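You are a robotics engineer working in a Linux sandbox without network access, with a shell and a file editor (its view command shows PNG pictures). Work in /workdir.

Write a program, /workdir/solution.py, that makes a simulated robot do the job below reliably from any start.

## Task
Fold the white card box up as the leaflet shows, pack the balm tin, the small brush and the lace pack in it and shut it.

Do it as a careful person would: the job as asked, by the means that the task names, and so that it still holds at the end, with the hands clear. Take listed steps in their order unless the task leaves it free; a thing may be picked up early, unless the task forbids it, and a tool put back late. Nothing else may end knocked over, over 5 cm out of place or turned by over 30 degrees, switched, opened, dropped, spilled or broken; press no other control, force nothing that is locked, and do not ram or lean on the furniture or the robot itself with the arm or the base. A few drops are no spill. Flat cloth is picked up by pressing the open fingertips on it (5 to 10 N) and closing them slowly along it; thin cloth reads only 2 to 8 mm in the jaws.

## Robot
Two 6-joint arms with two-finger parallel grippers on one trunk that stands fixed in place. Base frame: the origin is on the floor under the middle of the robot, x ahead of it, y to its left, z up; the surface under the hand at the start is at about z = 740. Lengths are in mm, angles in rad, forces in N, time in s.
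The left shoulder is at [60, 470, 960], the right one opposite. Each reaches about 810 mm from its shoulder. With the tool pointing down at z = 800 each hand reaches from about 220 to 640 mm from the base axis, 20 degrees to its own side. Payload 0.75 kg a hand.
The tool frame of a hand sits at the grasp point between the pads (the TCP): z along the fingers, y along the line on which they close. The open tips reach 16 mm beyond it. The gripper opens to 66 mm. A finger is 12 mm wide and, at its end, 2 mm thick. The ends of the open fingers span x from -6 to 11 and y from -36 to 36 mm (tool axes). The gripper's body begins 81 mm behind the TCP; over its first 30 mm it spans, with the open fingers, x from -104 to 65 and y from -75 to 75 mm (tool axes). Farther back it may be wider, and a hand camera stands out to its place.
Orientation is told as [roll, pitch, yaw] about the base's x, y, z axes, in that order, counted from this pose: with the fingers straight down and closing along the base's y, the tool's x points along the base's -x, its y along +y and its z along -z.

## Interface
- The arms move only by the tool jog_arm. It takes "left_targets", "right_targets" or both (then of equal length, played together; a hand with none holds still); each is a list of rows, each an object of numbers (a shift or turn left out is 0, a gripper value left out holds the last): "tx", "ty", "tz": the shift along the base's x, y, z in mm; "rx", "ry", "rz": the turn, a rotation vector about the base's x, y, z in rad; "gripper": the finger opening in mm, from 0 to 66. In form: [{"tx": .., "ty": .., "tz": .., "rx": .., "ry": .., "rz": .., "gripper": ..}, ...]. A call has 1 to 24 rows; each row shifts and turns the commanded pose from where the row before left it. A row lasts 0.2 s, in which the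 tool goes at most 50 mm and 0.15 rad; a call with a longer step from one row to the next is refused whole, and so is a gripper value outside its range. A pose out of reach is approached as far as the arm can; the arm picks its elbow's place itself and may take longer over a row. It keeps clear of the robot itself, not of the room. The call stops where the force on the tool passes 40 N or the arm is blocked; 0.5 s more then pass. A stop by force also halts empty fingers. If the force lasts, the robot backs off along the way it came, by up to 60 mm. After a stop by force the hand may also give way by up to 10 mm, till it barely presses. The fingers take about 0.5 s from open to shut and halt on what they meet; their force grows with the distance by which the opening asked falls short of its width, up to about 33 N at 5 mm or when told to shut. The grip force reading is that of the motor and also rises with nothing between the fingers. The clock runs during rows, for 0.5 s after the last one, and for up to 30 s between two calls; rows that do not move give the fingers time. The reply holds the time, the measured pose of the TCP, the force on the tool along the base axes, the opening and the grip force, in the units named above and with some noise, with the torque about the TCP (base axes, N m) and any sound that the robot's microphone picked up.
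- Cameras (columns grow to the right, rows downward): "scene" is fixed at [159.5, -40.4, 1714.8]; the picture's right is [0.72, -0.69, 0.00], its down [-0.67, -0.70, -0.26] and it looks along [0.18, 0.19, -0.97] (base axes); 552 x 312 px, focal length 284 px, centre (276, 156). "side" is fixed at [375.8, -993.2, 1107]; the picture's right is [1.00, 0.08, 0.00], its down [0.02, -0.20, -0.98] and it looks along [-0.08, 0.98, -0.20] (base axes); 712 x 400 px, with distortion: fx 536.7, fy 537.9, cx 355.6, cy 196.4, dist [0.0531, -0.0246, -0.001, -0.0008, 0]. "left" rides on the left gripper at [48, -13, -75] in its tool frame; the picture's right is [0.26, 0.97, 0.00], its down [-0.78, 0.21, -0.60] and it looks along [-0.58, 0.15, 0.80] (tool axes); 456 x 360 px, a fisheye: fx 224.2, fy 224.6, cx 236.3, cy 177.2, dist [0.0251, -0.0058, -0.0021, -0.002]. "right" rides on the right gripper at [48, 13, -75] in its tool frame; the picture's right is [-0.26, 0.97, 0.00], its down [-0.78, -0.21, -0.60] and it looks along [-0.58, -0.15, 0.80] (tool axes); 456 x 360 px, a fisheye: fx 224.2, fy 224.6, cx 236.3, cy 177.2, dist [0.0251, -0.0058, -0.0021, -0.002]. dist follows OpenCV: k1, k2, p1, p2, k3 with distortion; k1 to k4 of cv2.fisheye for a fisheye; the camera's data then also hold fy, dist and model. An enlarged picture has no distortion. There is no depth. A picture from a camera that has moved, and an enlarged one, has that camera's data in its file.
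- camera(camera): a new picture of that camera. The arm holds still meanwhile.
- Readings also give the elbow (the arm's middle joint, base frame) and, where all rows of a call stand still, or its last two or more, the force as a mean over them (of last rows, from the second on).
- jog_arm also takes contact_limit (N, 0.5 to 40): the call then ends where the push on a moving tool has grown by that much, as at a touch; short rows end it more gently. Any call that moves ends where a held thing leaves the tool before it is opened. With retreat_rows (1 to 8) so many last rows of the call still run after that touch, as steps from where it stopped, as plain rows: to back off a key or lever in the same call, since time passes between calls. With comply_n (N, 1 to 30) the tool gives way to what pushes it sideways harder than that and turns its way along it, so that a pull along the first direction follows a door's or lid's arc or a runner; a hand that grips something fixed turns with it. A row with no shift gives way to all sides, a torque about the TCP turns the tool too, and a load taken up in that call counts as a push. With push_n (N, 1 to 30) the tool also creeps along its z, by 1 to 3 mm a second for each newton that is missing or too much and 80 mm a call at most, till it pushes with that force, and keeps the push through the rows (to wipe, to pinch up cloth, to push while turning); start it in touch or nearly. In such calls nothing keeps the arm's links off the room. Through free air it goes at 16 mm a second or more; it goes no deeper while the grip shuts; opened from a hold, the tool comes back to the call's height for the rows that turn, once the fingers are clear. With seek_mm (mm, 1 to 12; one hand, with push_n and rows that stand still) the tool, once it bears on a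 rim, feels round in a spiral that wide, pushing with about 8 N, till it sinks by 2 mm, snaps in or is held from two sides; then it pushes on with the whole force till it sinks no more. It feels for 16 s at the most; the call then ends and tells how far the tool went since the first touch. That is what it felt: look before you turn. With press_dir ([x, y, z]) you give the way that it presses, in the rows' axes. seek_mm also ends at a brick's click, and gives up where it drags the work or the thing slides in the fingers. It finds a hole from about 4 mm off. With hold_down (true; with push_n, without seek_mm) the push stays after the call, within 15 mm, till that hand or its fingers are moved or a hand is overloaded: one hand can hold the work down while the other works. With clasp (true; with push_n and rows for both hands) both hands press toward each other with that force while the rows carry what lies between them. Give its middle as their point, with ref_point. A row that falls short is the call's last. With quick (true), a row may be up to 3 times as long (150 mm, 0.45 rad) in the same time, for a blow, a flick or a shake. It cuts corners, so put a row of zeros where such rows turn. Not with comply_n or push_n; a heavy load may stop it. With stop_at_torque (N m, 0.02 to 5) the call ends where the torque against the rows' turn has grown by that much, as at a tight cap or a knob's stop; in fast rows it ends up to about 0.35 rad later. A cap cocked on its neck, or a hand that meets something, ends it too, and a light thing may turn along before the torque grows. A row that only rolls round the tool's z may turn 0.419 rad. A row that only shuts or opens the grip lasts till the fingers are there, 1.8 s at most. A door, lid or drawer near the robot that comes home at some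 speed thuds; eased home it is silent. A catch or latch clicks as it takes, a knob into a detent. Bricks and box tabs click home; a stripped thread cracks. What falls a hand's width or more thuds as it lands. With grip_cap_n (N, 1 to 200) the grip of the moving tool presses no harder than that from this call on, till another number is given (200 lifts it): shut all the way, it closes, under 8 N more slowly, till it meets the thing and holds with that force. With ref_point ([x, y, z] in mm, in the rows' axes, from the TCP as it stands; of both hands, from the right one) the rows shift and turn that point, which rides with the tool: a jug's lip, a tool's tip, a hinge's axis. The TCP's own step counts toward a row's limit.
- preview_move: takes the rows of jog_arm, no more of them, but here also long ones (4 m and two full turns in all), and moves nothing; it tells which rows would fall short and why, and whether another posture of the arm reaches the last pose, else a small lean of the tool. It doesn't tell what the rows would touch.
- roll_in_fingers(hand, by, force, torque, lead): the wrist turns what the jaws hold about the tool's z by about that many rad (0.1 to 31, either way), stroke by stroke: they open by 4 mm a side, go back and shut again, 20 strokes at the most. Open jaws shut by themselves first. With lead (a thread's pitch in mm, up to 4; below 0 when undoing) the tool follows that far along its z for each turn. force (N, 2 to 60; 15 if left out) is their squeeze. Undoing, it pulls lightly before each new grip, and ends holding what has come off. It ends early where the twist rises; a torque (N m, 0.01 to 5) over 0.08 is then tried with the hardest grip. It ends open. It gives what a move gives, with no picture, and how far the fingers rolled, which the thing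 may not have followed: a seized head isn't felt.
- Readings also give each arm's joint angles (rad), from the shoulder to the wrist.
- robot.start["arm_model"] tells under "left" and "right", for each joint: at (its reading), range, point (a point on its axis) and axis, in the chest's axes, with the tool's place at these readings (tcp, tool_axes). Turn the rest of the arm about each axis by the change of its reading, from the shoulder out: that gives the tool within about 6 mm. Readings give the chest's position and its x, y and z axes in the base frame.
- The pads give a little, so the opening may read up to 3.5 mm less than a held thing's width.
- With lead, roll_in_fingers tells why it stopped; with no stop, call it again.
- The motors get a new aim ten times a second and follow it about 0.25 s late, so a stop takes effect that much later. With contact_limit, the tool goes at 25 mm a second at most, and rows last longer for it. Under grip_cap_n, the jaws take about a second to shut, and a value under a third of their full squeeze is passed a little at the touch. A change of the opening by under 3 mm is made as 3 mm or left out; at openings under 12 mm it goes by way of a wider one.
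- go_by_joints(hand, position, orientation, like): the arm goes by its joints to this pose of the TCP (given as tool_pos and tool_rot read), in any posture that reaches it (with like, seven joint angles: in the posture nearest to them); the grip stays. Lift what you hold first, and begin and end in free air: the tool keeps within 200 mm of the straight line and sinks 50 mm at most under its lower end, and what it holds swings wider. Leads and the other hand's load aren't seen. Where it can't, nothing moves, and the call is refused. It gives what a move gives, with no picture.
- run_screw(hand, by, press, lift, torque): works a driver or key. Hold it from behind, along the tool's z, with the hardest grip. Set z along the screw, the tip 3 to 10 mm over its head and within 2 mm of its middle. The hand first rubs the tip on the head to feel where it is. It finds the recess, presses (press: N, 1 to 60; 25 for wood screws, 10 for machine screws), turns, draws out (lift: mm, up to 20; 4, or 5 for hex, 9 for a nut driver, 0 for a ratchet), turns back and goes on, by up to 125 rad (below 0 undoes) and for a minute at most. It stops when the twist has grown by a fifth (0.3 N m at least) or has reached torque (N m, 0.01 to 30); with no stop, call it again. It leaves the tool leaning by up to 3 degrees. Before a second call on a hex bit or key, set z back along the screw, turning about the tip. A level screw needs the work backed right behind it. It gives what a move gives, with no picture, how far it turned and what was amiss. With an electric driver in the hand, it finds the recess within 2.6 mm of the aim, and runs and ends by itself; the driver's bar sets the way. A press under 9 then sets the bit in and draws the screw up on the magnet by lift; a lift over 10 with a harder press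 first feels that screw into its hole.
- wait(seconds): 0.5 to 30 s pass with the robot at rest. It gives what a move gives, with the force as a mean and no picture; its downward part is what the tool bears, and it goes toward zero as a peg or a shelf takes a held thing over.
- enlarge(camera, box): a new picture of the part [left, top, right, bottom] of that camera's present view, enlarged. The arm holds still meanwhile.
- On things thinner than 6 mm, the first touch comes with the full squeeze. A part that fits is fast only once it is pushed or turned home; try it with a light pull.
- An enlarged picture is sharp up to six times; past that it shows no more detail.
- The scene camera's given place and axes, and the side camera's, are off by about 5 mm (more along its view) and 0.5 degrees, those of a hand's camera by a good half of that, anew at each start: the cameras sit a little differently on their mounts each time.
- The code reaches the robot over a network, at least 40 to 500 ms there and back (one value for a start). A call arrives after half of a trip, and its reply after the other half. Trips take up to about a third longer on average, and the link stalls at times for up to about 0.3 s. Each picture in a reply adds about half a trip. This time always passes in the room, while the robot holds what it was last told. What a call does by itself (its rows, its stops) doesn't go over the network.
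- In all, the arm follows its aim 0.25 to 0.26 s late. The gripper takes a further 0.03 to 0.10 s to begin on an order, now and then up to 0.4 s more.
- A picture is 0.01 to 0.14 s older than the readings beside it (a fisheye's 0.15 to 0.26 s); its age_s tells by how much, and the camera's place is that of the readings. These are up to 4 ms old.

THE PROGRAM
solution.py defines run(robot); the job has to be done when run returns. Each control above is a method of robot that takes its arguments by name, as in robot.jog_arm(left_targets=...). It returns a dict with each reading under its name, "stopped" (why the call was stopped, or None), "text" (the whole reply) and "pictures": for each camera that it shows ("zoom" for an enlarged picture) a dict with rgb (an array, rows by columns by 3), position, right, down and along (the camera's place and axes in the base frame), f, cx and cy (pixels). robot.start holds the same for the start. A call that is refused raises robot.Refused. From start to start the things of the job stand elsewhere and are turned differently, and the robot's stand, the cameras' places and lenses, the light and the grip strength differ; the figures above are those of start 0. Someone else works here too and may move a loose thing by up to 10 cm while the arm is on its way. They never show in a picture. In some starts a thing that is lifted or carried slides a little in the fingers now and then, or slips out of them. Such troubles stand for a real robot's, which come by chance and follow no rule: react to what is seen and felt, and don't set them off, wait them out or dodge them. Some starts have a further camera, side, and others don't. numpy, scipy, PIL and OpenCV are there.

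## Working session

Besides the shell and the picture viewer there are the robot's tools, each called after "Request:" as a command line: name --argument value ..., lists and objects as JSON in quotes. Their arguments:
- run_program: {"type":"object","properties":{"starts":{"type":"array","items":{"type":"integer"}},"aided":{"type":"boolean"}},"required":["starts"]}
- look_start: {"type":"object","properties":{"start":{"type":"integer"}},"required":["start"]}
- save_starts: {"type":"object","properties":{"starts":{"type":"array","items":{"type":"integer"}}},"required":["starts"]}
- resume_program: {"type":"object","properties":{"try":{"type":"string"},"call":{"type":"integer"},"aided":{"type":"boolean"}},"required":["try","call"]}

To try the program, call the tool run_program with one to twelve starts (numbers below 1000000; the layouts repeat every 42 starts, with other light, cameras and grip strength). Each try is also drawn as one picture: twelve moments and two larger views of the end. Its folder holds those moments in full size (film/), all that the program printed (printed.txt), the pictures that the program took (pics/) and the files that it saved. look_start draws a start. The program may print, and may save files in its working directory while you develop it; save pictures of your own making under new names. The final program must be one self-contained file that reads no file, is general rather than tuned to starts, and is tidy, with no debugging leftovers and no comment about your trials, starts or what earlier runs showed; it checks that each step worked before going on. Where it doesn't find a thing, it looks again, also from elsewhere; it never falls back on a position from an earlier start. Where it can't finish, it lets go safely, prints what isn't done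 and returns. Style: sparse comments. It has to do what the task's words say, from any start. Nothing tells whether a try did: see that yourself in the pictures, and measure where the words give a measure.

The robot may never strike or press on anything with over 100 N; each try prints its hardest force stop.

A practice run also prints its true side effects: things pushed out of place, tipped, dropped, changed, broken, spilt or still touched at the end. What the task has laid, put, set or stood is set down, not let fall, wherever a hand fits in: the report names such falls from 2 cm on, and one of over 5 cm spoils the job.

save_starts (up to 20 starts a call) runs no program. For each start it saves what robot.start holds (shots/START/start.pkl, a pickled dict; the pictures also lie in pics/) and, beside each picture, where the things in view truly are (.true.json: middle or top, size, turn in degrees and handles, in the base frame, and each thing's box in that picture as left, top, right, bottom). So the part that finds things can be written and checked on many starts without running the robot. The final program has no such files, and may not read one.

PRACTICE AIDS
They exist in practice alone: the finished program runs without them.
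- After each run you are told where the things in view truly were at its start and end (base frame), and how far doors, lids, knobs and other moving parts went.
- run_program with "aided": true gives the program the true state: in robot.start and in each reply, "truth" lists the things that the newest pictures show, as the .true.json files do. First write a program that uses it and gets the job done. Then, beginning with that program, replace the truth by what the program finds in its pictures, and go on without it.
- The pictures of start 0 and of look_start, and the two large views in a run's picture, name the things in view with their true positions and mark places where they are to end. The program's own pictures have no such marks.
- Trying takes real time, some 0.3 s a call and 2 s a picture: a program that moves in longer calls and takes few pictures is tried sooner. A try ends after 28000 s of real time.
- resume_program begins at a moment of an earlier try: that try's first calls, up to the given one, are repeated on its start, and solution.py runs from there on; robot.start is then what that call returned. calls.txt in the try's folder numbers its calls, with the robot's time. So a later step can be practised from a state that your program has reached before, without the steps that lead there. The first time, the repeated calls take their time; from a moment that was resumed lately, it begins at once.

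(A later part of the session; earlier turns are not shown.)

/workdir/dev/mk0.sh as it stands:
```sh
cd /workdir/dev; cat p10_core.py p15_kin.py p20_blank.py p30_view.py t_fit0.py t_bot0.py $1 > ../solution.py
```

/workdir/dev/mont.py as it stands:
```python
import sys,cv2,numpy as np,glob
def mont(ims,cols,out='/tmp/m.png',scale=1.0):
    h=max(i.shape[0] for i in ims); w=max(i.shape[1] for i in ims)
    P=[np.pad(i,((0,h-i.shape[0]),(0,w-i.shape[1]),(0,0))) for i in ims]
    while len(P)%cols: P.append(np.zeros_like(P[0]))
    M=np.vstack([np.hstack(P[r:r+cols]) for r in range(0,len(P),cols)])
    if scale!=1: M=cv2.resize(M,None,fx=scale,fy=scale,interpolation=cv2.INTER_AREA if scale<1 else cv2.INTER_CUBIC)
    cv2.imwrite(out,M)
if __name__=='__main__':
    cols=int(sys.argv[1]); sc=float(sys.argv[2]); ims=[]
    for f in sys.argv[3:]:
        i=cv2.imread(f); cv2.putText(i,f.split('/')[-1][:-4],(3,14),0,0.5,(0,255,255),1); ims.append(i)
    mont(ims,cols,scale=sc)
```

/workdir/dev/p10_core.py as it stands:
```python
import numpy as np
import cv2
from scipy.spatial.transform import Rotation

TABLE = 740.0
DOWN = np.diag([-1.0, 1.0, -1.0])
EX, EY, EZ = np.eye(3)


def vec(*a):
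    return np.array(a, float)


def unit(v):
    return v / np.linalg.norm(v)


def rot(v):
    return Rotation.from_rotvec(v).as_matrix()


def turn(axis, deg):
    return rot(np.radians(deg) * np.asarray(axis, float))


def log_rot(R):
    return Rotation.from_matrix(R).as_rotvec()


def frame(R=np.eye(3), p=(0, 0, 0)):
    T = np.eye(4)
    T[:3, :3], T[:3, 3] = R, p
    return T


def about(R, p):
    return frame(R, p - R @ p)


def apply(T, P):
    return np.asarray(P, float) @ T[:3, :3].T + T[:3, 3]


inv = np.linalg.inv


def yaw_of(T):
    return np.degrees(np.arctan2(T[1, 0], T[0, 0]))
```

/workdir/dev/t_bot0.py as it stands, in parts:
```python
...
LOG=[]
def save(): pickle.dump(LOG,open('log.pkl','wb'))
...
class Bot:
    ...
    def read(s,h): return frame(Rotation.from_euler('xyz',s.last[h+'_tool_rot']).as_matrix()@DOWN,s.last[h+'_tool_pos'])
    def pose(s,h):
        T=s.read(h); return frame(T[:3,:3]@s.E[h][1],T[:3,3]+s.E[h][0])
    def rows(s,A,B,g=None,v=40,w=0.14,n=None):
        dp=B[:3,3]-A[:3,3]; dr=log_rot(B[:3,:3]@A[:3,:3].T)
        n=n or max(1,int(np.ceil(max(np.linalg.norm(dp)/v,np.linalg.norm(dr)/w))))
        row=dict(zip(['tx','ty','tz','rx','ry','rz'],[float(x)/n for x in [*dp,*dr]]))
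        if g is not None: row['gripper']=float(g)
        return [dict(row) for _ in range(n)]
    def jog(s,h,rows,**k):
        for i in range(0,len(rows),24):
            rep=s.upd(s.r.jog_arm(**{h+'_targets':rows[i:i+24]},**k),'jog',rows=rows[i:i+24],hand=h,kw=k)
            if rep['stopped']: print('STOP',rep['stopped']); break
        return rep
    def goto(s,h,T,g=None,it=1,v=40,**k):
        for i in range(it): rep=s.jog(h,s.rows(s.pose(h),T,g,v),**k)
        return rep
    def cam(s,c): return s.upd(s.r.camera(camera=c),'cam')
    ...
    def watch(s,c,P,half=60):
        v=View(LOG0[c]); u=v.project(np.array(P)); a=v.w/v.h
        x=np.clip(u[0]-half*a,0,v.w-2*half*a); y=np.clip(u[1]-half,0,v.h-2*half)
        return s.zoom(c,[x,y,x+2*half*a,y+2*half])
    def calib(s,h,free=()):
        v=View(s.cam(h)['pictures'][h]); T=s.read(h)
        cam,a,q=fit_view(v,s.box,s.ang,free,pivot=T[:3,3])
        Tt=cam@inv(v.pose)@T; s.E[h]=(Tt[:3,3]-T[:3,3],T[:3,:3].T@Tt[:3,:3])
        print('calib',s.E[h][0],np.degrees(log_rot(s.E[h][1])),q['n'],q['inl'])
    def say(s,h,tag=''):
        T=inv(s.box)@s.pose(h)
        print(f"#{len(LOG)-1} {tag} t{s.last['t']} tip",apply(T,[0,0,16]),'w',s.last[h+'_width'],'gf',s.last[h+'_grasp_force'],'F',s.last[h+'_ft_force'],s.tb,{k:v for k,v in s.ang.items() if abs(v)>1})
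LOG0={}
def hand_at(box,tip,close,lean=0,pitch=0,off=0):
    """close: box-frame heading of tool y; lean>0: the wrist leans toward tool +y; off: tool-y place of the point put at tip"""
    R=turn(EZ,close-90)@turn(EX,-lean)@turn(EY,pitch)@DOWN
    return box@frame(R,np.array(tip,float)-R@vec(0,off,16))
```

View /tmp/m.png

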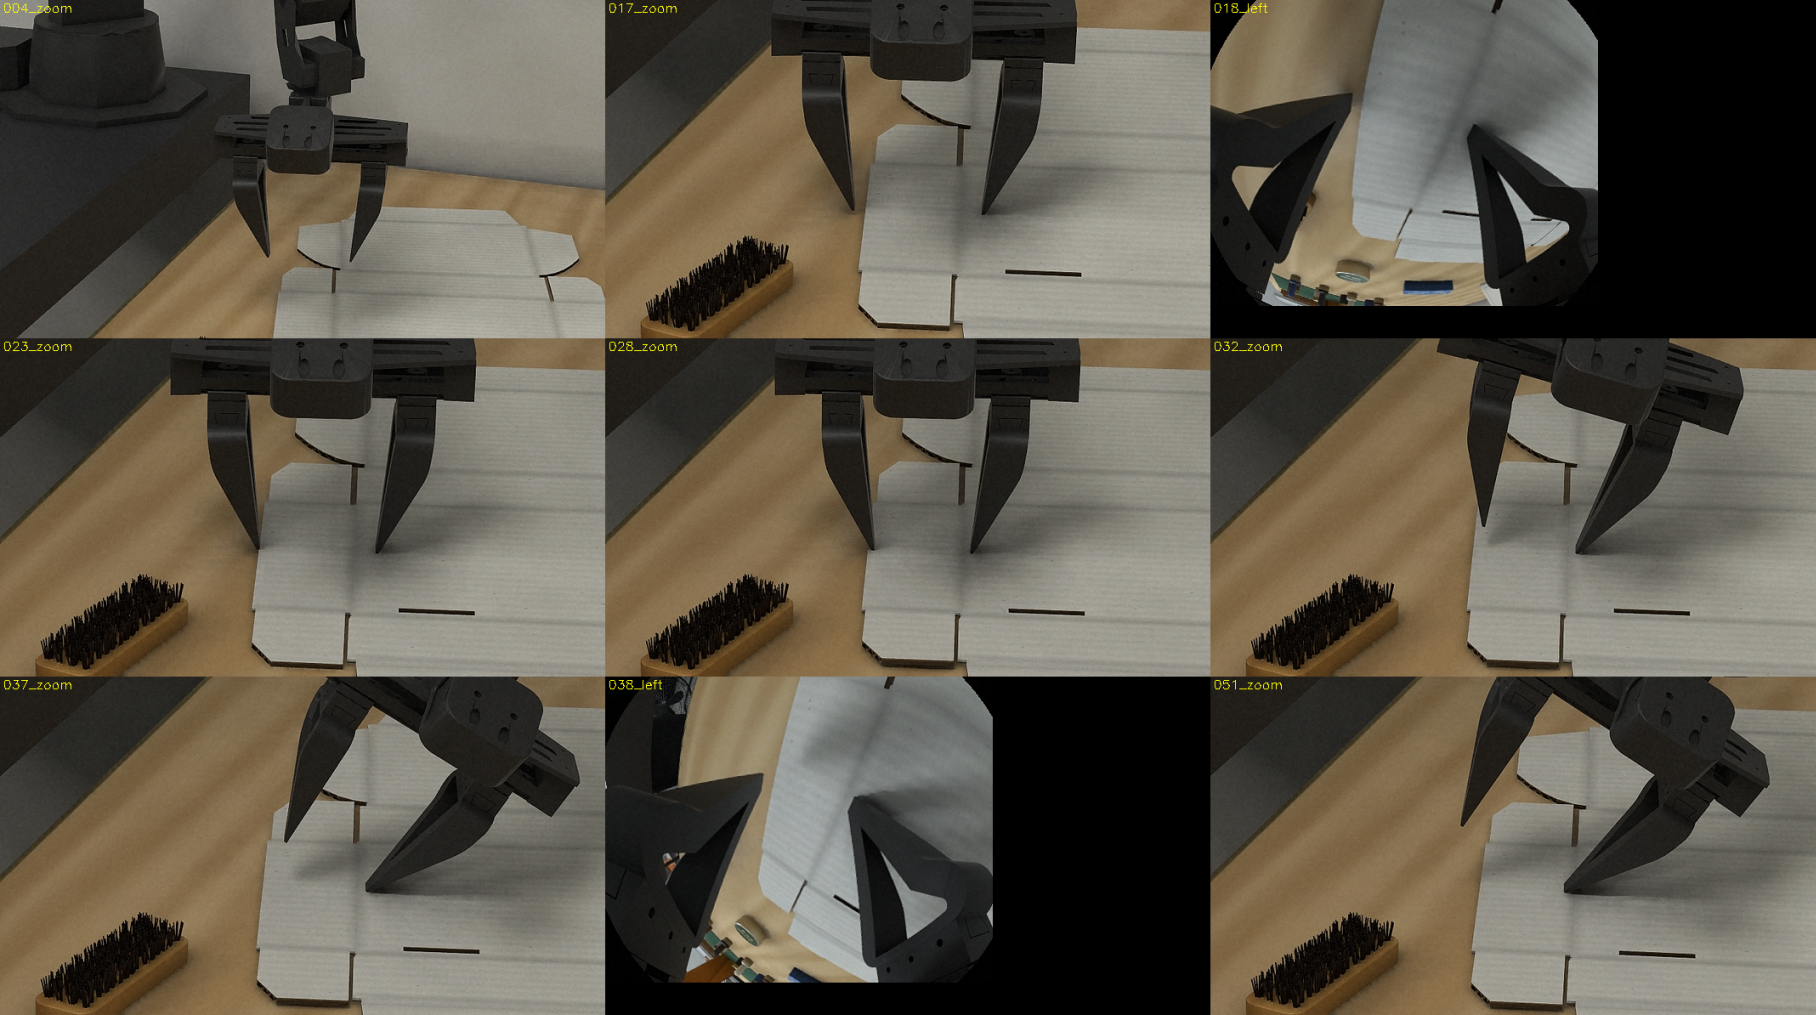

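```bash
cd /workdir/dev; cat >> t_bot0.py <<'E'
import builtins
_f=open('out.txt','w')
def print(*a): builtins.print(*a,file=_f,flush=True)
E
cat > e2.py <<'E'
def run(robot):
    b=Bot(robot); LOG0.update(robot.start['pictures']); h='left'; B=b.box.copy()
    W=lambda t:(b.watch('side',apply(B,[-104,0,20]),40),b.say(h,t))
    b.goto(h,hand_at(B,[-114,0,60],0,-3),66,it=2); b.calib(h)
    b.goto(h,hand_at(B,[-114,0,6],0,-3),66,it=2); b.say(h)
    for k in range(10):
        b.jog(h,[{'tz':-2}]); b.say(h,'down')
        if b.last[h+'_ft_force'][2]>12: break
    b.jog(h,[{'gripper':0},{},{}],grip_cap_n=5); W('grip')
    for k in range(5):
        T=b.pose(h); piv=apply(T,[0,b.last[h+'_width']/2,16])
        b.jog(h,b.rows(T,about(turn(B[:3,1],5),piv)@T,n=2)); W('tilt')
    b.cam(h)
    b.jog(h,[{'gripper':66}]); W('open')
    b.jog(h,[{'tz':30}]*3); W('up')
    save()
E
sh mk0.sh e2.py
cat > last.sh <<'E'
ls -d /workdir/runs/* | tail -1
E
```

```text
(no output)
```

Request:
run_program --starts '[9]' --aided true

```text
start 9: the program ran to its end; ended at 31 s after 28 calls; force stops 1, the hardest at 40 N; side effects: none; picture: runs/006_start9/film.png
truly, at the start (base frame, mm): white card box middle [471.0, 230.0, 741.0], turned 15.0 degrees; balm tin middle [405.0, -40.0, 750.0], turned 173.0 degrees; white card box inside top [471.0, 232.0, 743.0], turned 15.0 degrees; small brush middle [304.0, 63.0, 750.0], turned -100.0 degrees; lace pack middle [547.0, -58.0, 749.0], turned -156.0 degrees; white card box back wall middle [447.0, 323.0, 741.0], turned to -0.0 degrees (shut 90.0, open 0.0); white card box left back ear middle [335.0, 293.0, 741.0], turned to 0.0 degrees (shut 90.0, open 0.0); white card box left side middle [359.0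, 200.0, 741.0], turned to 0.0 degrees (shut 90.0, open 0.0); white card box lid middle [423.0, 411.0, 741.0], turned to -0.0 degrees (shut 90.0, open 0.0); white card box left lid wing middle [321.0, 387.0, 741.0], turned to 0.0 degrees (shut 90.0, open 0.0); white card box right back ear middle [559.0, 352.0, 741.0], turned to 0.0 degrees (shut 90.0, open 0.0); white card box front wall middle [496.0, 137.0, 741.0], turned to -0.0 degrees (shut 90.0, open 0.0); white card box left front ear middle [384.0, 106.0, 741.0], turned to -0.0 degrees (shut 90.0, open 0.0); white card box right side middle [584.0, 260.0, 741.0], turned to 0.0 degrees (shut 90.0, open 0.0); white card box right lid wing middle [525.0, 441.0, 741.0], turned to 0.0 degrees (shut 90.0, open 0.0); white card box wall top middle [503.0, 110.0, 741.0], turned to -0.0 degrees (shut 90.0, open 0.0)
truly, at the end (base frame, mm): white card box middle [465.0, 221.0, 742.0], turned 13.0 degrees; balm tin middle [405.0, -40.0, 750.0], turned 173.0 degrees; white card box inside top [465.0, 222.0, 743.0], turned 13.0 degrees; small brush middle [304.0, 63.0, 750.0], turned -100.0 degrees; lace pack middle [547.0, -58.0, 749.0], turned -156.0 degrees; white card box left side middle [352.0, 195.0, 742.0], turned to 0.5 degrees (shut 90.0, open 0.0); white card box left back ear middle [331.0, 289.0, 742.0], turned to 0.6 degrees (shut 90.0, open 0.0); white card box left front ear middle [373.0, 100.0, 742.0], turned to 0.3 degrees (shut 90.0, open 0.0); white card box back wall middle [444.0, 315.0, 742.0], turned to 0.0 degrees (shut 90.0, open 0.0); white card box front wall middle [486.0, 127.0, 742.0], turned to 0.5 degrees (shut 90.0, open 0.0); white card box wall top middle [493.0, 99.0, 742.0],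 turned to -0.0 degrees (shut 90.0, open 0.0); white card box left lid wing middle [321.0, 383.0, 742.0], turned to 0.0 degrees (shut 90.0, open 0.0); white card box inner wall middle [499.0, 73.0, 742.0], turned to -0.0 degrees (shut 90.0, open 0.0); white card box lid middle [424.0, 403.0, 742.0], turned to -0.0 degrees (shut 90.0, open 0.0); white card box right side middle [579.0, 246.0, 742.0], turned to 0.0 degrees (shut 90.0, open 0.0); white card box right back ear middle [558.0, 339.0, 742.0], turned to 0.3 degrees (shut 90.0, open 0.0)
truly, parts that move: white card box back wall turns from 90 (shut) to 0 (open) degrees: -0 at the start, -0 to -0 on the way, 0 at the end; white card box left back ear turns from 90 (shut) to 0 (open) degrees: 0 at the start, 0 to 0.6 on the way, 0.6 at the end; white card box left side turns from 90 (shut) to 0 (open) degrees: 0 at the start, 0 to 0.5 on the way, 0.5 at the end; white card box lid turns from 90 (shut) to 0 (open) degrees: -0 at the start, -0 to -0 on the way, -0 at the end; white card box left lid wing turns from 90 (shut) to 0 (open) degrees: 0 at the start, 0 to 0 on the way, 0 at the end; white card box right back ear turns from 90 (shut) to 0 (open) degrees: 0 at the start, 0 to 0.3 on the way, 0.3 at the end; white card box front wall turns from 90 (shut) to 0 (open) degrees: -0 at the start, -0 to 0.5 on the way, 0.5 at the end; white card box left front ear turns from 90 (shut) to 0 (open) degrees: -0 at the start, -0 to 0.3 on the way, 0.3 at the end
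```

```bash
cd /workdir; R=$(sh dev/last.sh); cut -c1-200 $R/out.txt; python3 dev/mont.py 3 0.7 $(ls $R/pics/*.png | tail -n +6 | head -9)
```

```text
calib [ 0.3 -2.2 -4.3] [-0.7  1.2  4.2] 194 190
#5  t6.1 tip [-113.3   -0.2    5.1] w 66.0 gf 0.1 F [0.3, -1.3, 2.0] ([471.0, 230.0, 741.0], 15.0, 0) {}
#6 down t7.1 tip [-113.9    0.8    3.3] w 66.0 gf 0.1 F [1.9, -2.2, 2.5] ([471.0, 230.0, 741.0], 15.0, 0) {}
#7 down t8.1 tip [-114.3    1.1    1.5] w 66.0 gf 0.1 F [2.0, -1.7, 3.0] ([471.0, 230.0, 741.0], 15.0, 0) {}
#8 down t9.0 tip [-114.6    1.6    0. ] w 66.0 gf 0.1 F [1.4, -1.9, 3.6] ([471.0, 230.0, 741.0], 15.0, 0) {}
#9 down t10.0 tip [-114.8    2.    -1.9] w 66.0 gf 0.0 F [0.9, -0.6, 2.7] ([471.0, 230.0, 741.0], 15.0, 0) {}
#10 down t10.9 tip [-115.     2.3   -3.4] w 66.0 gf 0.1 F [-1.1, 1.0, 8.7] ([471.0, 230.0, 741.0], 15.0, 0) {}
#11 down t11.9 tip [-114.9    2.3   -3.4] w 66.0 gf 0.1 F [-3.9, 2.6, 13.6] ([471.0, 230.0, 741.0], 15.0, 0) {}
#13 grip t18.5 tip [-115.2    0.8   -3.6] w 57.7 gf 5.3 F [-4.6, 2.1, 15.7] ([469.0, 228.0, 741.0], 14.0, 0) {}
#15 tilt t20.7 tip [-105.8    0.3   -1.2] w 40.9 gf 0.9 F [-2.1, 2.0, 9.5] ([465.0, 227.0, 741.0], 14.0, 0) {}
#17 tilt t22.7 tip [-91.3  -0.7  -0.9] w 13.4 gf 0.8 F [-1.9, 2.2, 6.4] ([453.0, 224.0, 741.0], 13.0, 0) {}
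#19 tilt t24.3 tip [-88.9   0.2  -1.2] w 0.0 gf 10.8 F [-3.7, 3.9, 5.2] ([448.0, 223.0, 741.0], 13.0, 0) {}
#21 tilt t25.8 tip [-88.9  -1.4  -1. ] w 0.0 gf 9.8 F [-3.5, 4.3, 5.4] ([447.0, 223.0, 741.0], 12.0, 0) {}
#23 tilt t27.3 tip [-88.9  -1.8  -1.1] w 0.0 gf 10.0 F [-3.6, 2.8, 6.3] ([447.0, 223.0, 741.0], 12.0, 0) {}
STOP stopped in row 1 (left hand): the force on the tool passed its limit at 40 N (the readings are from after the stop); the commanded pose is now the measured one
#26 open t29.2 tip [-115.5   -1.9   10.7] w 57.7 gf 0.2 F [-1.3, 0.6, 3.4] ([465.0, 221.0, 742.0], 13.0, 0) {}
#28 up t30.9 tip [-116.9    1.8   91.1] w 45.6 gf 0.1 F [0.3, -0.3, -4.2] ([465.0, 221.0, 742.0], 13.0, 0) {}
```

View /tmp/m.png

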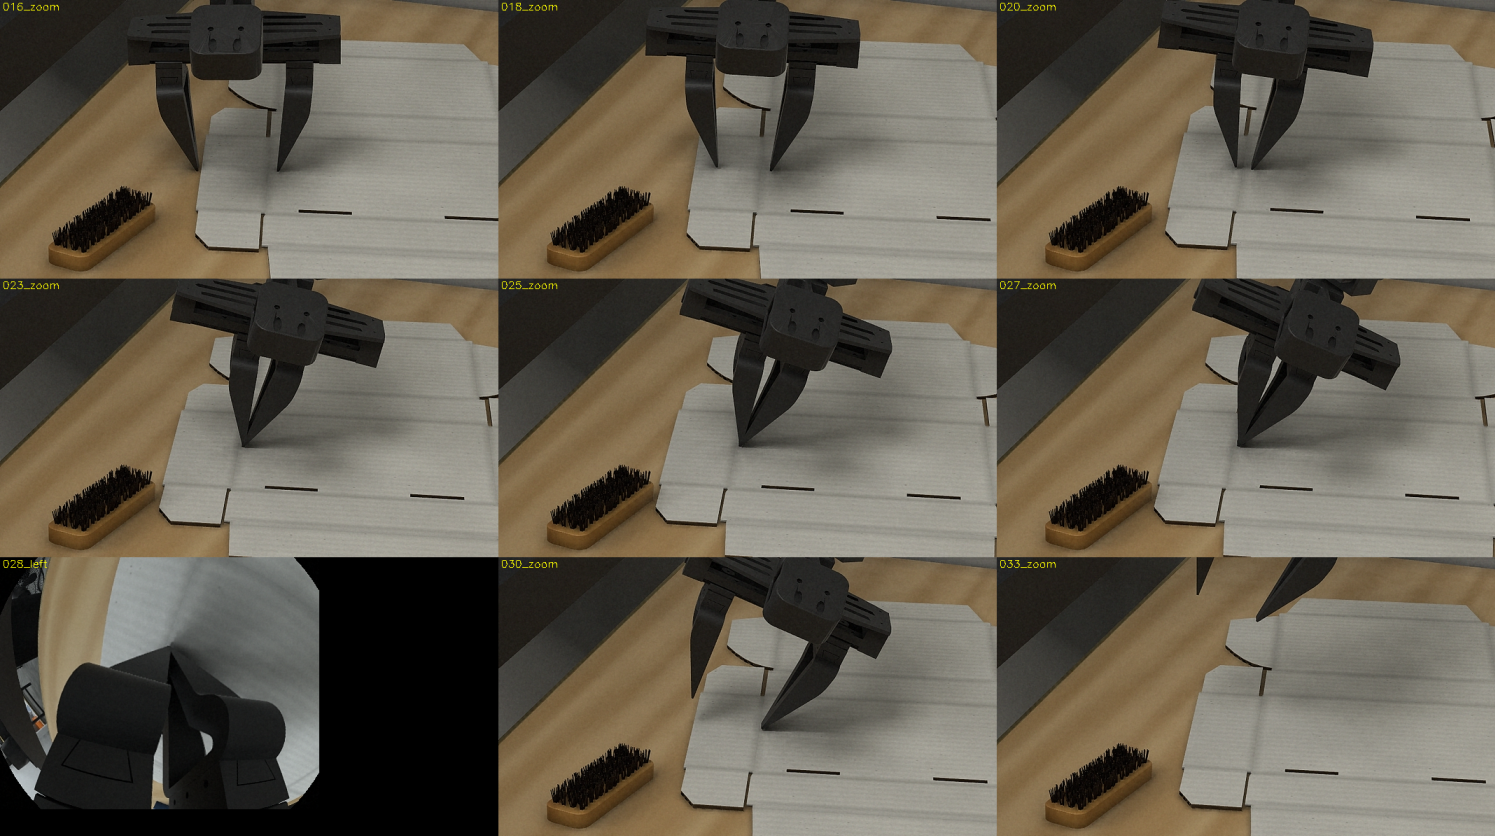

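```bash
cd /workdir/dev; cat >> t_bot0.py <<'E'
def touch(b,h,step=-1.5,thr=5,n=14,quiet=True):
    f0=b.last[h+'_ft_force'][2]
    for k in range(n):
        z=b.read(h)[2,3]
        b.jog(h,[{'tz':step}])
        if not quiet: b.say(h,'down')
        if b.last[h+'_ft_force'][2]>thr+3 and k>1: break
def tilted(p,heading,tilt,roll=0):
    """fingers point toward heading, tilted from vertical"""
    R=turn(EZ,heading)@turn(EY,-tilt)@turn(EZ,roll)@DOWN
    return frame(R,np.array(p,float)-16*R[:,2])
E
cat > e3.py <<'E'
def run(robot):
    b=Bot(robot); LOG0.update(robot.start['pictures']); h='left'; B=b.box.copy()
    def W(t,c='side'):
        b.watch(c,apply(B,[0,280,15]),34); T=inv(b.box)@b.pose(h)
        print(f"#{len(LOG)-1}",t,'tip',apply(T,[0,b.last[h+'_width']/2,16]),'F',B[:3,:3].T@b.last[h+'_ft_force'],b.tb,{k:v for k,v in b.ang.items() if abs(v)>.3})
    b.goto('right',tilted(apply(B,[20,-95,40]),56,42),0,it=2); b.goto('right',tilted(apply(B,[20,-95,8]),56,42),0); touch(b,'right',-2,12); b.say('right')
    for lean in (12,30,50):
        b.goto(h,hand_at(B,[0,304,50],90,lean,off=25),50,it=2); b.calib(h)
        b.goto(h,hand_at(B,[0,302,4],90,lean,off=25),50,it=2); touch(b,h,-1.5,3); W('touch %d'%lean)
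        d=-B[:3,1]
        for k in range(6):
            b.jog(h,[dict(tx=d[0]*3,ty=d[1]*3)]); W('push')
        b.cam(h)
        for k in range(4):
            b.jog(h,[dict(tx=d[0]*.5,ty=d[1]*.5,tz=1.5)]*2); W('lift')
        b.cam(h)
        b.jog(h,[dict(tx=-d[0]*25,ty=-d[1]*25)]); b.jog(h,[dict(tz=30)]); W('away')
        B=b.box.copy()
    save()
E
sh mk0.sh e3.py
```

```text
(no output)
```

Request:
run_program --starts '[24]' --aided true

```text
start 24: the program ran to its end; ended at 114 s after 127 calls; force stops 0; side effects: none; picture: runs/007_start24/film.png
truly, at the start (base frame, mm): white card box middle [411.0, 201.0, 741.0], turned 10.0 degrees; balm tin middle [316.0, -35.0, 750.0], turned 11.0 degrees; white card box inside top [411.0, 202.0, 743.0], turned 10.0 degrees; small brush middle [537.0, -30.0, 750.0], turned -133.0 degrees; lace pack middle [462.0, -158.0, 749.0], turned 104.0 degrees; white card box front wall middle [428.0, 106.0, 741.0], turned to -0.0 degrees (shut 90.0, open 0.0); white card box left side middle [297.0, 180.0, 741.0], turned to 0.0 degrees (shut 90.0, open 0.0); white card box wall top middle [433.0, 78.0, 741.0], turned to -0.0 degrees (shut 90.0, open 0.0); white card box left front ear middle [314.0, 84.0, 741.0], turned to -0.0 degrees (shut 90.0, open 0.0); white card box back wall middle [394.0, 295.0, 741.0], turned to -0.0 degrees (shut 90.0, open 0.0); white card box inner wall middle [438.0, 51.0, 741.0], turned to 0.0 degrees (shut 90.0, open 0.0); white card box left back ear middle [280.0, 275.0, 741.0], turned to 0.0 degrees (shut 90.0, open 0.0); white card box right side middle [526.0, 221.0, 741.0], turned to 0.0 degrees (shut 90.0, open 0.0); white card box right front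 ear middle [542.0, 125.0, 741.0], turned to -0.0 degrees (shut 90.0, open 0.0); blue cream dauber middle [370.0, -285.0, 769.0], turned -90.0 degrees; white card box right back ear middle [509.0, 315.0, 741.0], turned to 0.0 degrees (shut 90.0, open 0.0)
truly, at the end (base frame, mm): white card box middle [419.0, 206.0, 742.0], turned 12.0 degrees; balm tin middle [316.0, -35.0, 750.0], turned 11.0 degrees; white card box inside top [418.0, 208.0, 743.0], turned 12.0 degrees; small brush middle [537.0, -30.0, 750.0], turned -133.0 degrees; lace pack middle [462.0, -158.0, 749.0], turned 104.0 degrees; white card box front wall middle [438.0, 112.0, 741.0], turned to 0.0 degrees (shut 90.0, open 0.0); white card box wall top middle [444.0, 85.0, 742.0], turned to 0.2 degrees (shut 90.0, open 0.0); white card box inner wall middle [450.0, 58.0, 742.0], turned to 0.1 degrees (shut 90.0, open 0.0); white card box lid flap middle [363.0, 474.0, 742.0], turned to -0.1 degrees (shut 90.0, open 0.0); white card box right front ear middle [552.0, 134.0, 742.0], turned to 0.1 degrees (shut 90.0, open 0.0); white card box lid middle [381.0, 390.0, 742.0], turned to 0.1 degrees (shut 90.0, open 0.0); white card box left front ear middle [325.0, 87.0, 742.0], turned to 0.1 degrees (shut 90.0, open 0.0); white card box right side middle [533.0, 230.0, 742.0], turned to 0.1 degrees (shut 90.0, open 0.0); white card box left side middle [305.0, 183.0, 742.0], turned to 0.0 degrees (shut 90.0, open 0.0); white card box left lid wing middle [277.0, 371.0, 742.0], turned to 0.0 degrees (shut 90.0, open 0.0); white card box right lid wing middle [483.0, 414.0, 742.0], turned to 0.0 degrees (shut 90.0, open 0.0)
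truly, parts that move: white card box front wall turns from 90 (shut) to 0 (open) degrees: -0 at the start, -0 to 0.1 on the way, 0 at the end; white card box left side turns from 90 (shut) to 0 (open) degrees: 0 at the start, 0 to 0 on the way, 0 at the end; white card box wall top turns from 90 (shut) to 0 (open) degrees: -0 at the start, -0 to 0.2 on the way, 0.2 at the end; white card box left front ear turns from 90 (shut) to 0 (open) degrees: -0 at the start, -0 to 0.1 on the way, 0.1 at the end; white card box back wall turns from 90 (shut) to 0 (open) degrees: -0 at the start, -0.1 to -0 on the way, -0.1 at the end; white card box inner wall turns from 90 (shut) to 0 (open) degrees: 0 at the start, 0 to 0.1 on the way, 0.1 at the end; white card box left back ear turns from 90 (shut) to 0 (open) degrees: 0 at the start, 0 to 0 on the way, 0 at the end; white card box right side turns from 90 (shut) to 0 (open) degrees: 0 at the start, 0 to 0.1 on the way, 0.1 at the end
```

```bash
cd /workdir; R=$(sh dev/last.sh); cut -c1-170 $R/out.txt; python3 dev/mont.py 3 0.8 $(ls $R/pics/*_left.png | tail -n +2 | head -9)
```

```text
#14  t16.6 tip [ 21.9 -93.8   6. ] w 0.0 gf 25.8 F [-7.0, -12.9, 15.2] ([414.0, 209.0, 742.0], 11.0, 0) {}
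calib [-4.2 -0.5  2.8] [-0.7  0.5  4.3] 94 93
#23 touch 12 tip [ -1.1 295.9   1.8] F [-8.9  2.1 18.9] ([415.0, 209.0, 742.0], 11.0, 0) {}
#25 push tip [ -1.1 295.8   1.8] F [-7.4  4.3 20.4] ([415.0, 209.0, 742.0], 11.0, 0) {}
#27 push tip [ -1.1 296.    1.8] F [-9.1  4.8 20.6] ([415.0, 209.0, 742.0], 11.0, 0) {}
#29 push tip [ -1.1 296.    1.8] F [-10.2   7.5  23.8] ([415.0, 209.0, 742.0], 11.0, 0) {}
#31 push tip [ -0.8 296.    1.6] F [-9.2  8.9 27. ] ([415.0, 209.0, 742.0], 11.0, 0) {}
#33 push tip [ -0.8 296.1   1.6] F [-11.5  11.6  25. ] ([415.0, 209.0, 742.0], 11.0, 0) {}
#35 push tip [ -0.8 295.9   1.6] F [-10.1  13.4  24.8] ([415.0, 209.0, 742.0], 11.0, 0) {}
#38 lift tip [ -0.9 296.    1.7] F [-10.6  13.1  16.1] ([415.0, 209.0, 742.0], 11.0, 0) {}
#40 lift tip [ -1.1 295.9   1.9] F [-5.6 12.3  6.6] ([415.0, 209.0, 742.0], 11.0, 0) {}
#42 lift tip [ -3.4 296.3   2.5] F [-2.   9.9 -3.4] ([418.0, 206.0, 742.0], 11.0, 0) {}
#44 lift tip [ -4.8 295.3   3.5] F [-0.3 10.  -5.5] ([419.0, 206.0, 742.0], 11.0, 0) {}
#48 away tip [ -6.3 302.2  32.7] F [ 2.   0.2 -4.7] ([419.0, 206.0, 742.0], 11.0, 0) {}
calib [-3.   0.   1.8] [-1.1  1.3  4.5] 165 165
#57 touch 30 tip [ -0.2 302.4   2.4] F [-3.7 -0.4 15.1] ([419.0, 206.0, 742.0], 11.0, 0) {}
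#59 push tip [ -0.3 302.5   2.4] F [-4.6  3.2 17.5] ([419.0, 206.0, 742.0], 11.0, 0) {}
#61 push tip [ -0.1 302.6   2.3] F [-3.7  8.  20.2] ([419.0, 206.0, 742.0], 11.0, 0) {}
#63 push tip [ -0.1 302.6   2.2] F [-4.4  8.4 22. ] ([419.0, 206.0, 742.0], 11.0, 0) {}
#65 push tip [ -0.1 302.8   2.3] F [-5.7 10.1 22.9] ([419.0, 206.0, 742.0], 11.0, 0) {}
#67 push tip [ -0.3 302.6   2.3] F [-6.3 12.4 24.9] ([419.0, 206.0, 742.0], 11.0, 0) {}
#69 push tip [ -0.3 302.6   2.2] F [-5.5 13.5 21.2] ([419.0, 206.0, 742.0], 11.0, 0) {}
#72 lift tip [ -0.3 302.6   2.3] F [-5.8 13.1 15.7] ([419.0, 206.0, 742.0], 11.0, 0) {}
#74 lift tip [  0.2 296.4   2.5] F [1.  9.4 2.5] ([419.0, 206.0, 742.0], 11.0, 0) {}
#76 lift tip [  0.1 296.4   2.6] F [ 1.2  9.3 -3.1] ([419.0, 206.0, 742.0], 11.0, 0) {}
#78 lift tip [ -0.1 296.    4.6] F [ 3.8 10.4 -5.6] ([419.0, 206.0, 742.0], 11.0, 0) {'lid': 0.4}
#82 away tip [ -0.3 304.5  35.9] F [-1.4 -0.3 -4.9] ([419.0, 206.0, 742.0], 12.0, 0) {}
STOP stopped in row 3 (left hand): the arm was blocked; the commanded pose is now the measured one
STOP stopped in row 1 (left hand): the arm was blocked; the commanded pose is now the measured one
calib [-6.4 -0.8 -0.1] [-1.   1.3  3.8] 217 216
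STOP stopped in row 2 (left hand): the arm was blocked; the commanded pose is now the measured one
STOP stopped in row 2 (left hand): the arm was blocked; the commanded pose is now the measured one
#102 touch 50 tip [ -7.7 286.   19.2] F [-2.2 -0.2  3.2] ([419.0, 206.0, 742.0], 12.0, 0) {}
#104 push tip [ -6.9 283.7  18.3] F [-3.2 -0.   3.5] ([419.0, 206.0, 742.0], 12.0, 0) {}
#106 push tip [ -6.1 282.3  18.2] F [-0.8  0.7  1.7] ([419.0, 206.0, 742.0], 12.0, 0) {}
#108 push tip [ -5.5 277.7  18.1] F [2.5 1.8 0.1] ([419.0, 206.0, 742.0], 12.0, 0) {}
#110 push tip [ -5.6 274.9  17.4] F [2.  1.9 0.2] ([419.0, 206.0, 742.0], 12.0, 0) {}
#112 push tip [ -5.  273.   17.4] F [1.1 0.3 0.2] ([419.0, 206.0, 742.0], 12.0, 0) {}
#114 push tip [ -4.6 270.2  17. ] F [2.3 1.1 0. ] ([419.0, 206.0, 742.0], 12.0, 0) {}
#117 lift tip [ -6.2 268.1  17.1] F [ 3.6  1.2 -3.6] ([419.0, 206.0, 742.0], 12.0, 0) {}
#119 lift tip [ -6.3 267.1  18.2] F [ 3.9  1.1 -5.8] ([419.0, 206.0, 742.0], 12.0, 0) {}
#121 lift tip [ -6.  266.8  21.8] F [ 4.3  1.2 -5.7] ([419.0, 206.0, 742.0], 12.0, 0) {}
#123 lift tip [ -5.7 266.1  25.1] F [ 4.3  1.  -6.7] ([419.0, 206.0, 742.0], 12.0, 0) {}
#127 away tip [ -7.3 284.7  52.2] F [ 4.4  1.1 -4.7] ([419.0, 206.0, 742.0], 12.0, 0) {}
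```

View /tmp/m.png

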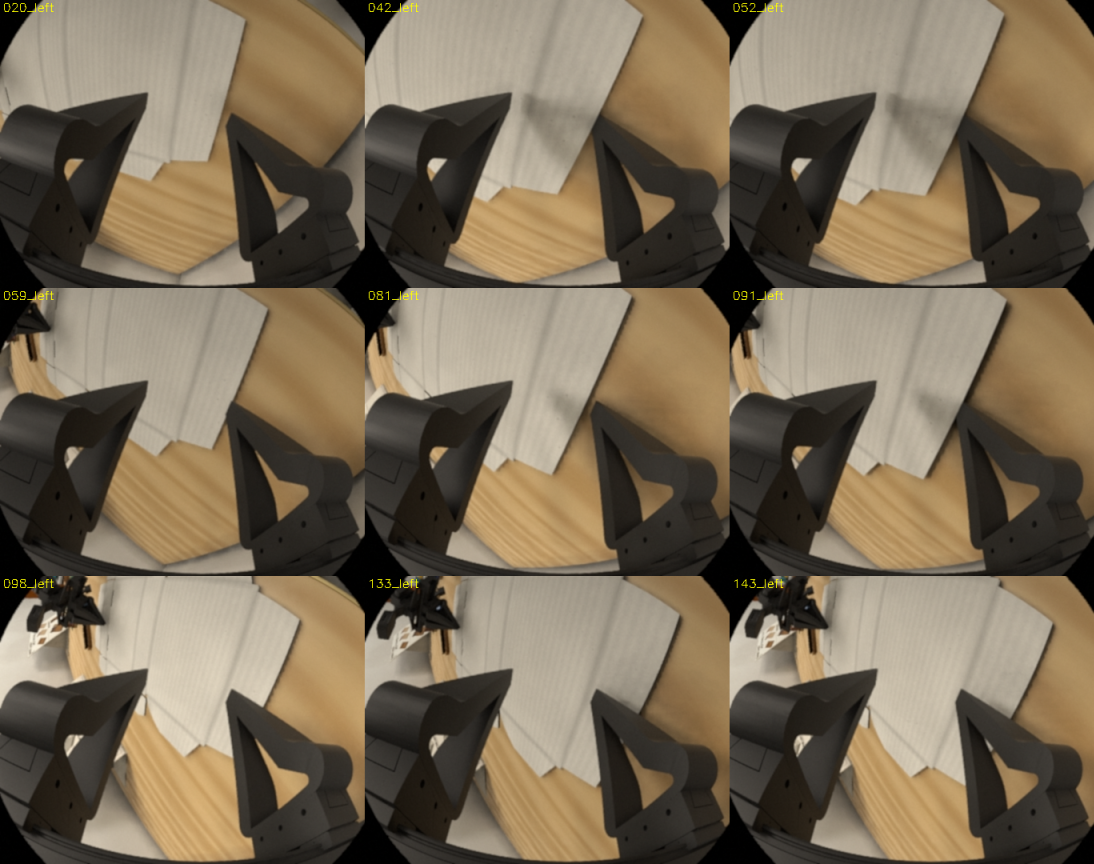

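```bash
cd /workdir/dev; cat > e4.py <<'E'
def run(robot):
    b=Bot(robot); LOG0.update(pickle.load(open('/workdir/shots/24/start.pkl','rb'))['pictures']); h='left'
    b.cam('scene'); B=b.box.copy(); b.E[h]=(vec(-3,0,1.8),rot(np.radians([-1.1,1.3,4.5])))
    def W(t,c='side'):
        b.watch(c,apply(B,[0,220,45]),70); T=inv(b.box)@b.pose(h)
        print(f"#{len(LOG)-1}",t,'tip',apply(T,[0,b.last[h+'_width']/2,16]),'F',B[:3,:3].T@b.last[h+'_ft_force'],b.tb,{k:v for k,v in b.ang.items() if abs(v)>.3})
    d=-B[:3,1]
    for dy,dz in [(0,3),(0,3),(0,5),(0,10),(2,10),(4,15),(8,15),(10,15),(15,15)]:
        b.jog(h,[dict(tx=d[0]*dy/3,ty=d[1]*dy/3,tz=dz/3)]*3); W('lift')
    b.cam(h)
    b.jog(h,[dict(tx=-d[0]*20,ty=-d[1]*20)]*3); W('away'); b.jog(h,[{}]*20); W('wait')
    save()
E
sh mk0.sh e4.py
```

```text
(no output)
```

Request:
resume_program --try "007_start24" --call 78 --aided true

```text
start 24: the program ran to its end; ended at 96 s after 24 calls; force stops 0; side effects: kit box front is still touched; picture: runs/008_start24/film.png
truly, at the start (base frame, mm): white card box middle [411.0, 201.0, 741.0], turned 10.0 degrees; balm tin middle [316.0, -35.0, 750.0], turned 11.0 degrees; white card box inside top [411.0, 202.0, 743.0], turned 10.0 degrees; small brush middle [537.0, -30.0, 750.0], turned -133.0 degrees; lace pack middle [462.0, -158.0, 749.0], turned 104.0 degrees; white card box front wall middle [428.0, 106.0, 741.0], turned to -0.0 degrees (shut 90.0, open 0.0); white card box left side middle [297.0, 180.0, 741.0], turned to 0.0 degrees (shut 90.0, open 0.0); white card box wall top middle [433.0, 78.0, 741.0], turned to -0.0 degrees (shut 90.0, open 0.0); white card box left front ear middle [314.0, 84.0, 741.0], turned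 to -0.0 degrees (shut 90.0, open 0.0); white card box back wall middle [394.0, 295.0, 741.0], turned to -0.0 degrees (shut 90.0, open 0.0); white card box inner wall middle [438.0, 51.0, 741.0], turned to 0.0 degrees (shut 90.0, open 0.0); white card box left back ear middle [280.0, 275.0, 741.0], turned to 0.0 degrees (shut 90.0, open 0.0); white card box right side middle [526.0, 221.0, 741.0], turned to 0.0 degrees (shut 90.0, open 0.0); white card box right front ear middle [542.0, 125.0, 741.0], turned to -0.0 degrees (shut 90.0, open 0.0); blue cream dauber middle [370.0, -285.0, 769.0], turned -90.0 degrees; white card box right back ear middle [509.0, 315.0, 741.0], turned to 0.0 degrees (shut 90.0, open 0.0)
truly, at the end (base frame, mm): white card box middle [419.0, 206.0, 742.0], turned 11.0 degrees; balm tin middle [316.0, -35.0, 750.0], turned 11.0 degrees; white card box inside top [419.0, 207.0, 743.0], turned 11.0 degrees; small brush middle [537.0, -30.0, 750.0], turned -133.0 degrees; lace pack middle [462.0, -158.0, 749.0], turned 104.0 degrees; white card box front wall middle [438.0, 111.0, 741.0], turned to 0.3 degrees (shut 90.0, open 0.0); white card box wall top middle [444.0, 84.0, 741.0], turned to 0.2 degrees (shut 90.0, open 0.0); white card box inner wall middle [449.0, 57.0, 742.0], turned to 0.1 degrees (shut 90.0, open 0.0); white card box right front ear middle [552.0, 133.0, 742.0], turned to 0.4 degrees (shut 90.0, open 0.0); white card box lid flap middle [365.0, 474.0, 742.0], turned to 0.7 degrees (shut 90.0, open 0.0); white card box left front ear middle [325.0, 87.0, 742.0], turned to 0.5 degrees (shut 90.0, open 0.0); white card box right side middle [533.0, 229.0, 742.0], turned to 0.1 degrees (shut 90.0, open 0.0); white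 card box left side middle [305.0, 183.0, 742.0], turned to 0.0 degrees (shut 90.0, open 0.0); white card box lid middle [382.0, 389.0, 742.0], turned to -0.4 degrees (shut 90.0, open 0.0); white card box back wall middle [400.0, 300.0, 742.0], turned to -0.3 degrees (shut 90.0, open 0.0); white card box right lid wing middle [485.0, 413.0, 742.0], turned to 0.0 degrees (shut 90.0, open 0.0)
truly, parts that move: white card box front wall turns from 90 (shut) to 0 (open) degrees: -0 at the start, -0 to 0.4 on the way, 0.3 at the end; white card box left side turns from 90 (shut) to 0 (open) degrees: 0 at the start, 0 to 0 on the way, 0 at the end; white card box wall top turns from 90 (shut) to 0 (open) degrees: -0 at the start, -0 to 0.2 on the way, 0.2 at the end; white card box left front ear turns from 90 (shut) to 0 (open) degrees: -0 at the start, -0 to 0.5 on the way, 0.5 at the end; white card box back wall turns from 90 (shut) to 0 (open) degrees: -0 at the start, -0.3 to -0 on the way, -0.3 at the end; white card box inner wall turns from 90 (shut) to 0 (open) degrees: 0 at the start, 0 to 0.1 on the way, 0.1 at the end; white card box left back ear turns from 90 (shut) to 0 (open) degrees: 0 at the start, 0 to 0 on the way, 0 at the end; white card box right side turns from 90 (shut) to 0 (open) degrees: 0 at the start, 0 to 0.1 on the way, 0.1 at the end
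```

```bash
cd /workdir; R=$(sh dev/last.sh); cut -c1-190 $R/out.txt; python3 dev/mont.py 3 0.6 $(ls $R/pics/*_zoom.png | tail -n 11 | sed -n '1p;3p;5p;7p;9p;11p')
```

```text
#3 lift tip [ -0.4 296.    7.5] F [ 2.4  8.4 -5.2] ([419.0, 206.0, 742.0], 11.0, 0) {'lid': 0.9}
#5 lift tip [ -0.7 295.8  10.8] F [ 2.7  8.5 -5.4] ([419.0, 206.0, 742.0], 11.0, 0) {'lid': 1.5}
#7 lift tip [ -1.  295.2  16.1] F [ 2.   7.9 -5.8] ([419.0, 206.0, 742.0], 11.0, 0) {'lid': 2.4}
#9 lift tip [ -0.7 294.5  26.9] F [ 1.3  8.7 -4.6] ([419.0, 206.0, 742.0], 11.0, 0) {'lid': 4.4}
#11 lift tip [ -0.7 292.7  36.8] F [ 2.9  8.  -4.6] ([419.0, 206.0, 741.0], 11.0, 0) {'flap': 0.8, 'lid': 6.1}
#13 lift tip [ -0.6 289.7  50.9] F [ 2.6  8.1 -3.2] ([419.0, 206.0, 741.0], 11.0, 0) {'flap': 2.3, 'lid': 9.2}
#15 lift tip [ -4.5 268.9  66. ] F [ 1.2 -0.2 -3.8] ([419.0, 206.0, 742.0], 11.0, 0) {'front': 0.4, 'flap': 0.7, 'lid': -0.4, 'fearR': 0.4, 'fearL': 0.5}
#17 lift tip [ -6.4 256.7  80.2] F [-0.3  0.3 -5. ] ([419.0, 206.0, 742.0], 11.0, 0) {'front': 0.4, 'flap': 0.7, 'lid': -0.4, 'fearR': 0.4, 'fearL': 0.5}
#19 lift tip [ -5.8 243.1  94.2] F [-0.1 -0.2 -5.8] ([419.0, 206.0, 742.0], 11.0, 0) {'front': 0.4, 'flap': 0.7, 'lid': -0.4, 'fearR': 0.4, 'fearL': 0.5}
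#22 away tip [ -2.6 299.6  99.2] F [-4.7 -1.7  0.3] ([419.0, 206.0, 742.0], 11.0, 0) {'front': 0.4, 'flap': 0.7, 'lid': -0.4, 'fearR': 0.4, 'fearL': 0.5}
#24 wait tip [ -2.  299.7  99. ] F [-4.  -1.7  1.7] ([419.0, 206.0, 742.0], 11.0, 0) {'front': 0.4, 'flap': 0.7, 'lid': -0.4, 'fearR': 0.4, 'fearL': 0.5}
```

View /tmp/m.png

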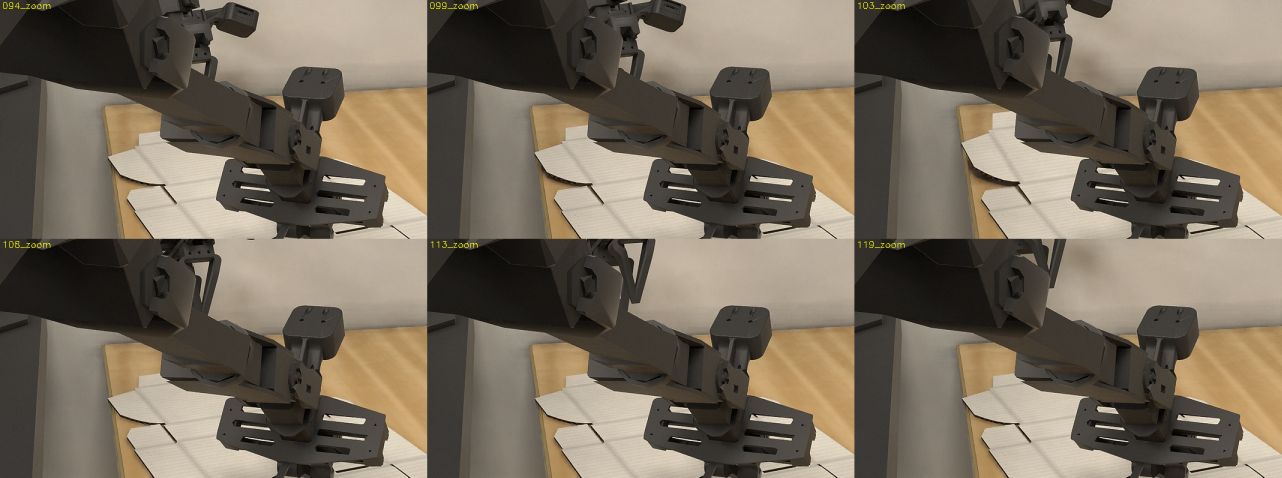

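```bash
cd /workdir/dev; cat > e5.py <<'E'
def run(robot):
    b=Bot(robot); LOG0.update(robot.start['pictures']); h='left'; B=b.box.copy()
    def W(t,c='side'):
        b.watch(c,apply(B,[-104,0,20]),40); T=inv(b.box)@b.pose(h); w=b.last[h+'_width']
        print(f"#{len(LOG)-1}",t,'out',apply(T,[0,-w/2,16]),'in',apply(T,[0,w/2,16]),'w',w,b.last[h+'_grasp_force'],'F',B[:3,:3].T@b.last[h+'_ft_force'],b.tb,{k:v for k,v in b.ang.items() if abs(v)>1.5})
    P=dict(push_n=8,press_dir=[0,0,-1])
    b.goto(h,hand_at(B,[-114,0,60],0,-2.2),66,it=2); b.calib(h)
    b.goto(h,hand_at(B,[-114,0,3],0,-2.2),66,it=2); W('above')
    r=b.jog(h,[{}]*4,**P); W('press'); print(r['text'][-400:])
    b.jog(h,[{'gripper':0},{},{}],grip_cap_n=11); W('grip')
    for k in range(5):
        T=b.pose(h); piv=apply(T,[0,b.last[h+'_width']/2,16])
        b.jog(h,b.rows(T,about(turn(B[:3,1],[3,6,12,12,12][k]),piv)@T,n=4),**P); W('tilt')
        if b.last[h+'_width']<40: break
    b.cam(h)
    b.jog(h,[{'tz':5}]); 
    b.jog(h,[{'gripper':66,'tz':5}],grip_cap_n=200); W('open')
    b.jog(h,[{'tz':30}]*3); W('up')
    save()
E
sh mk0.sh e5.py
```

```text
(no output)
```

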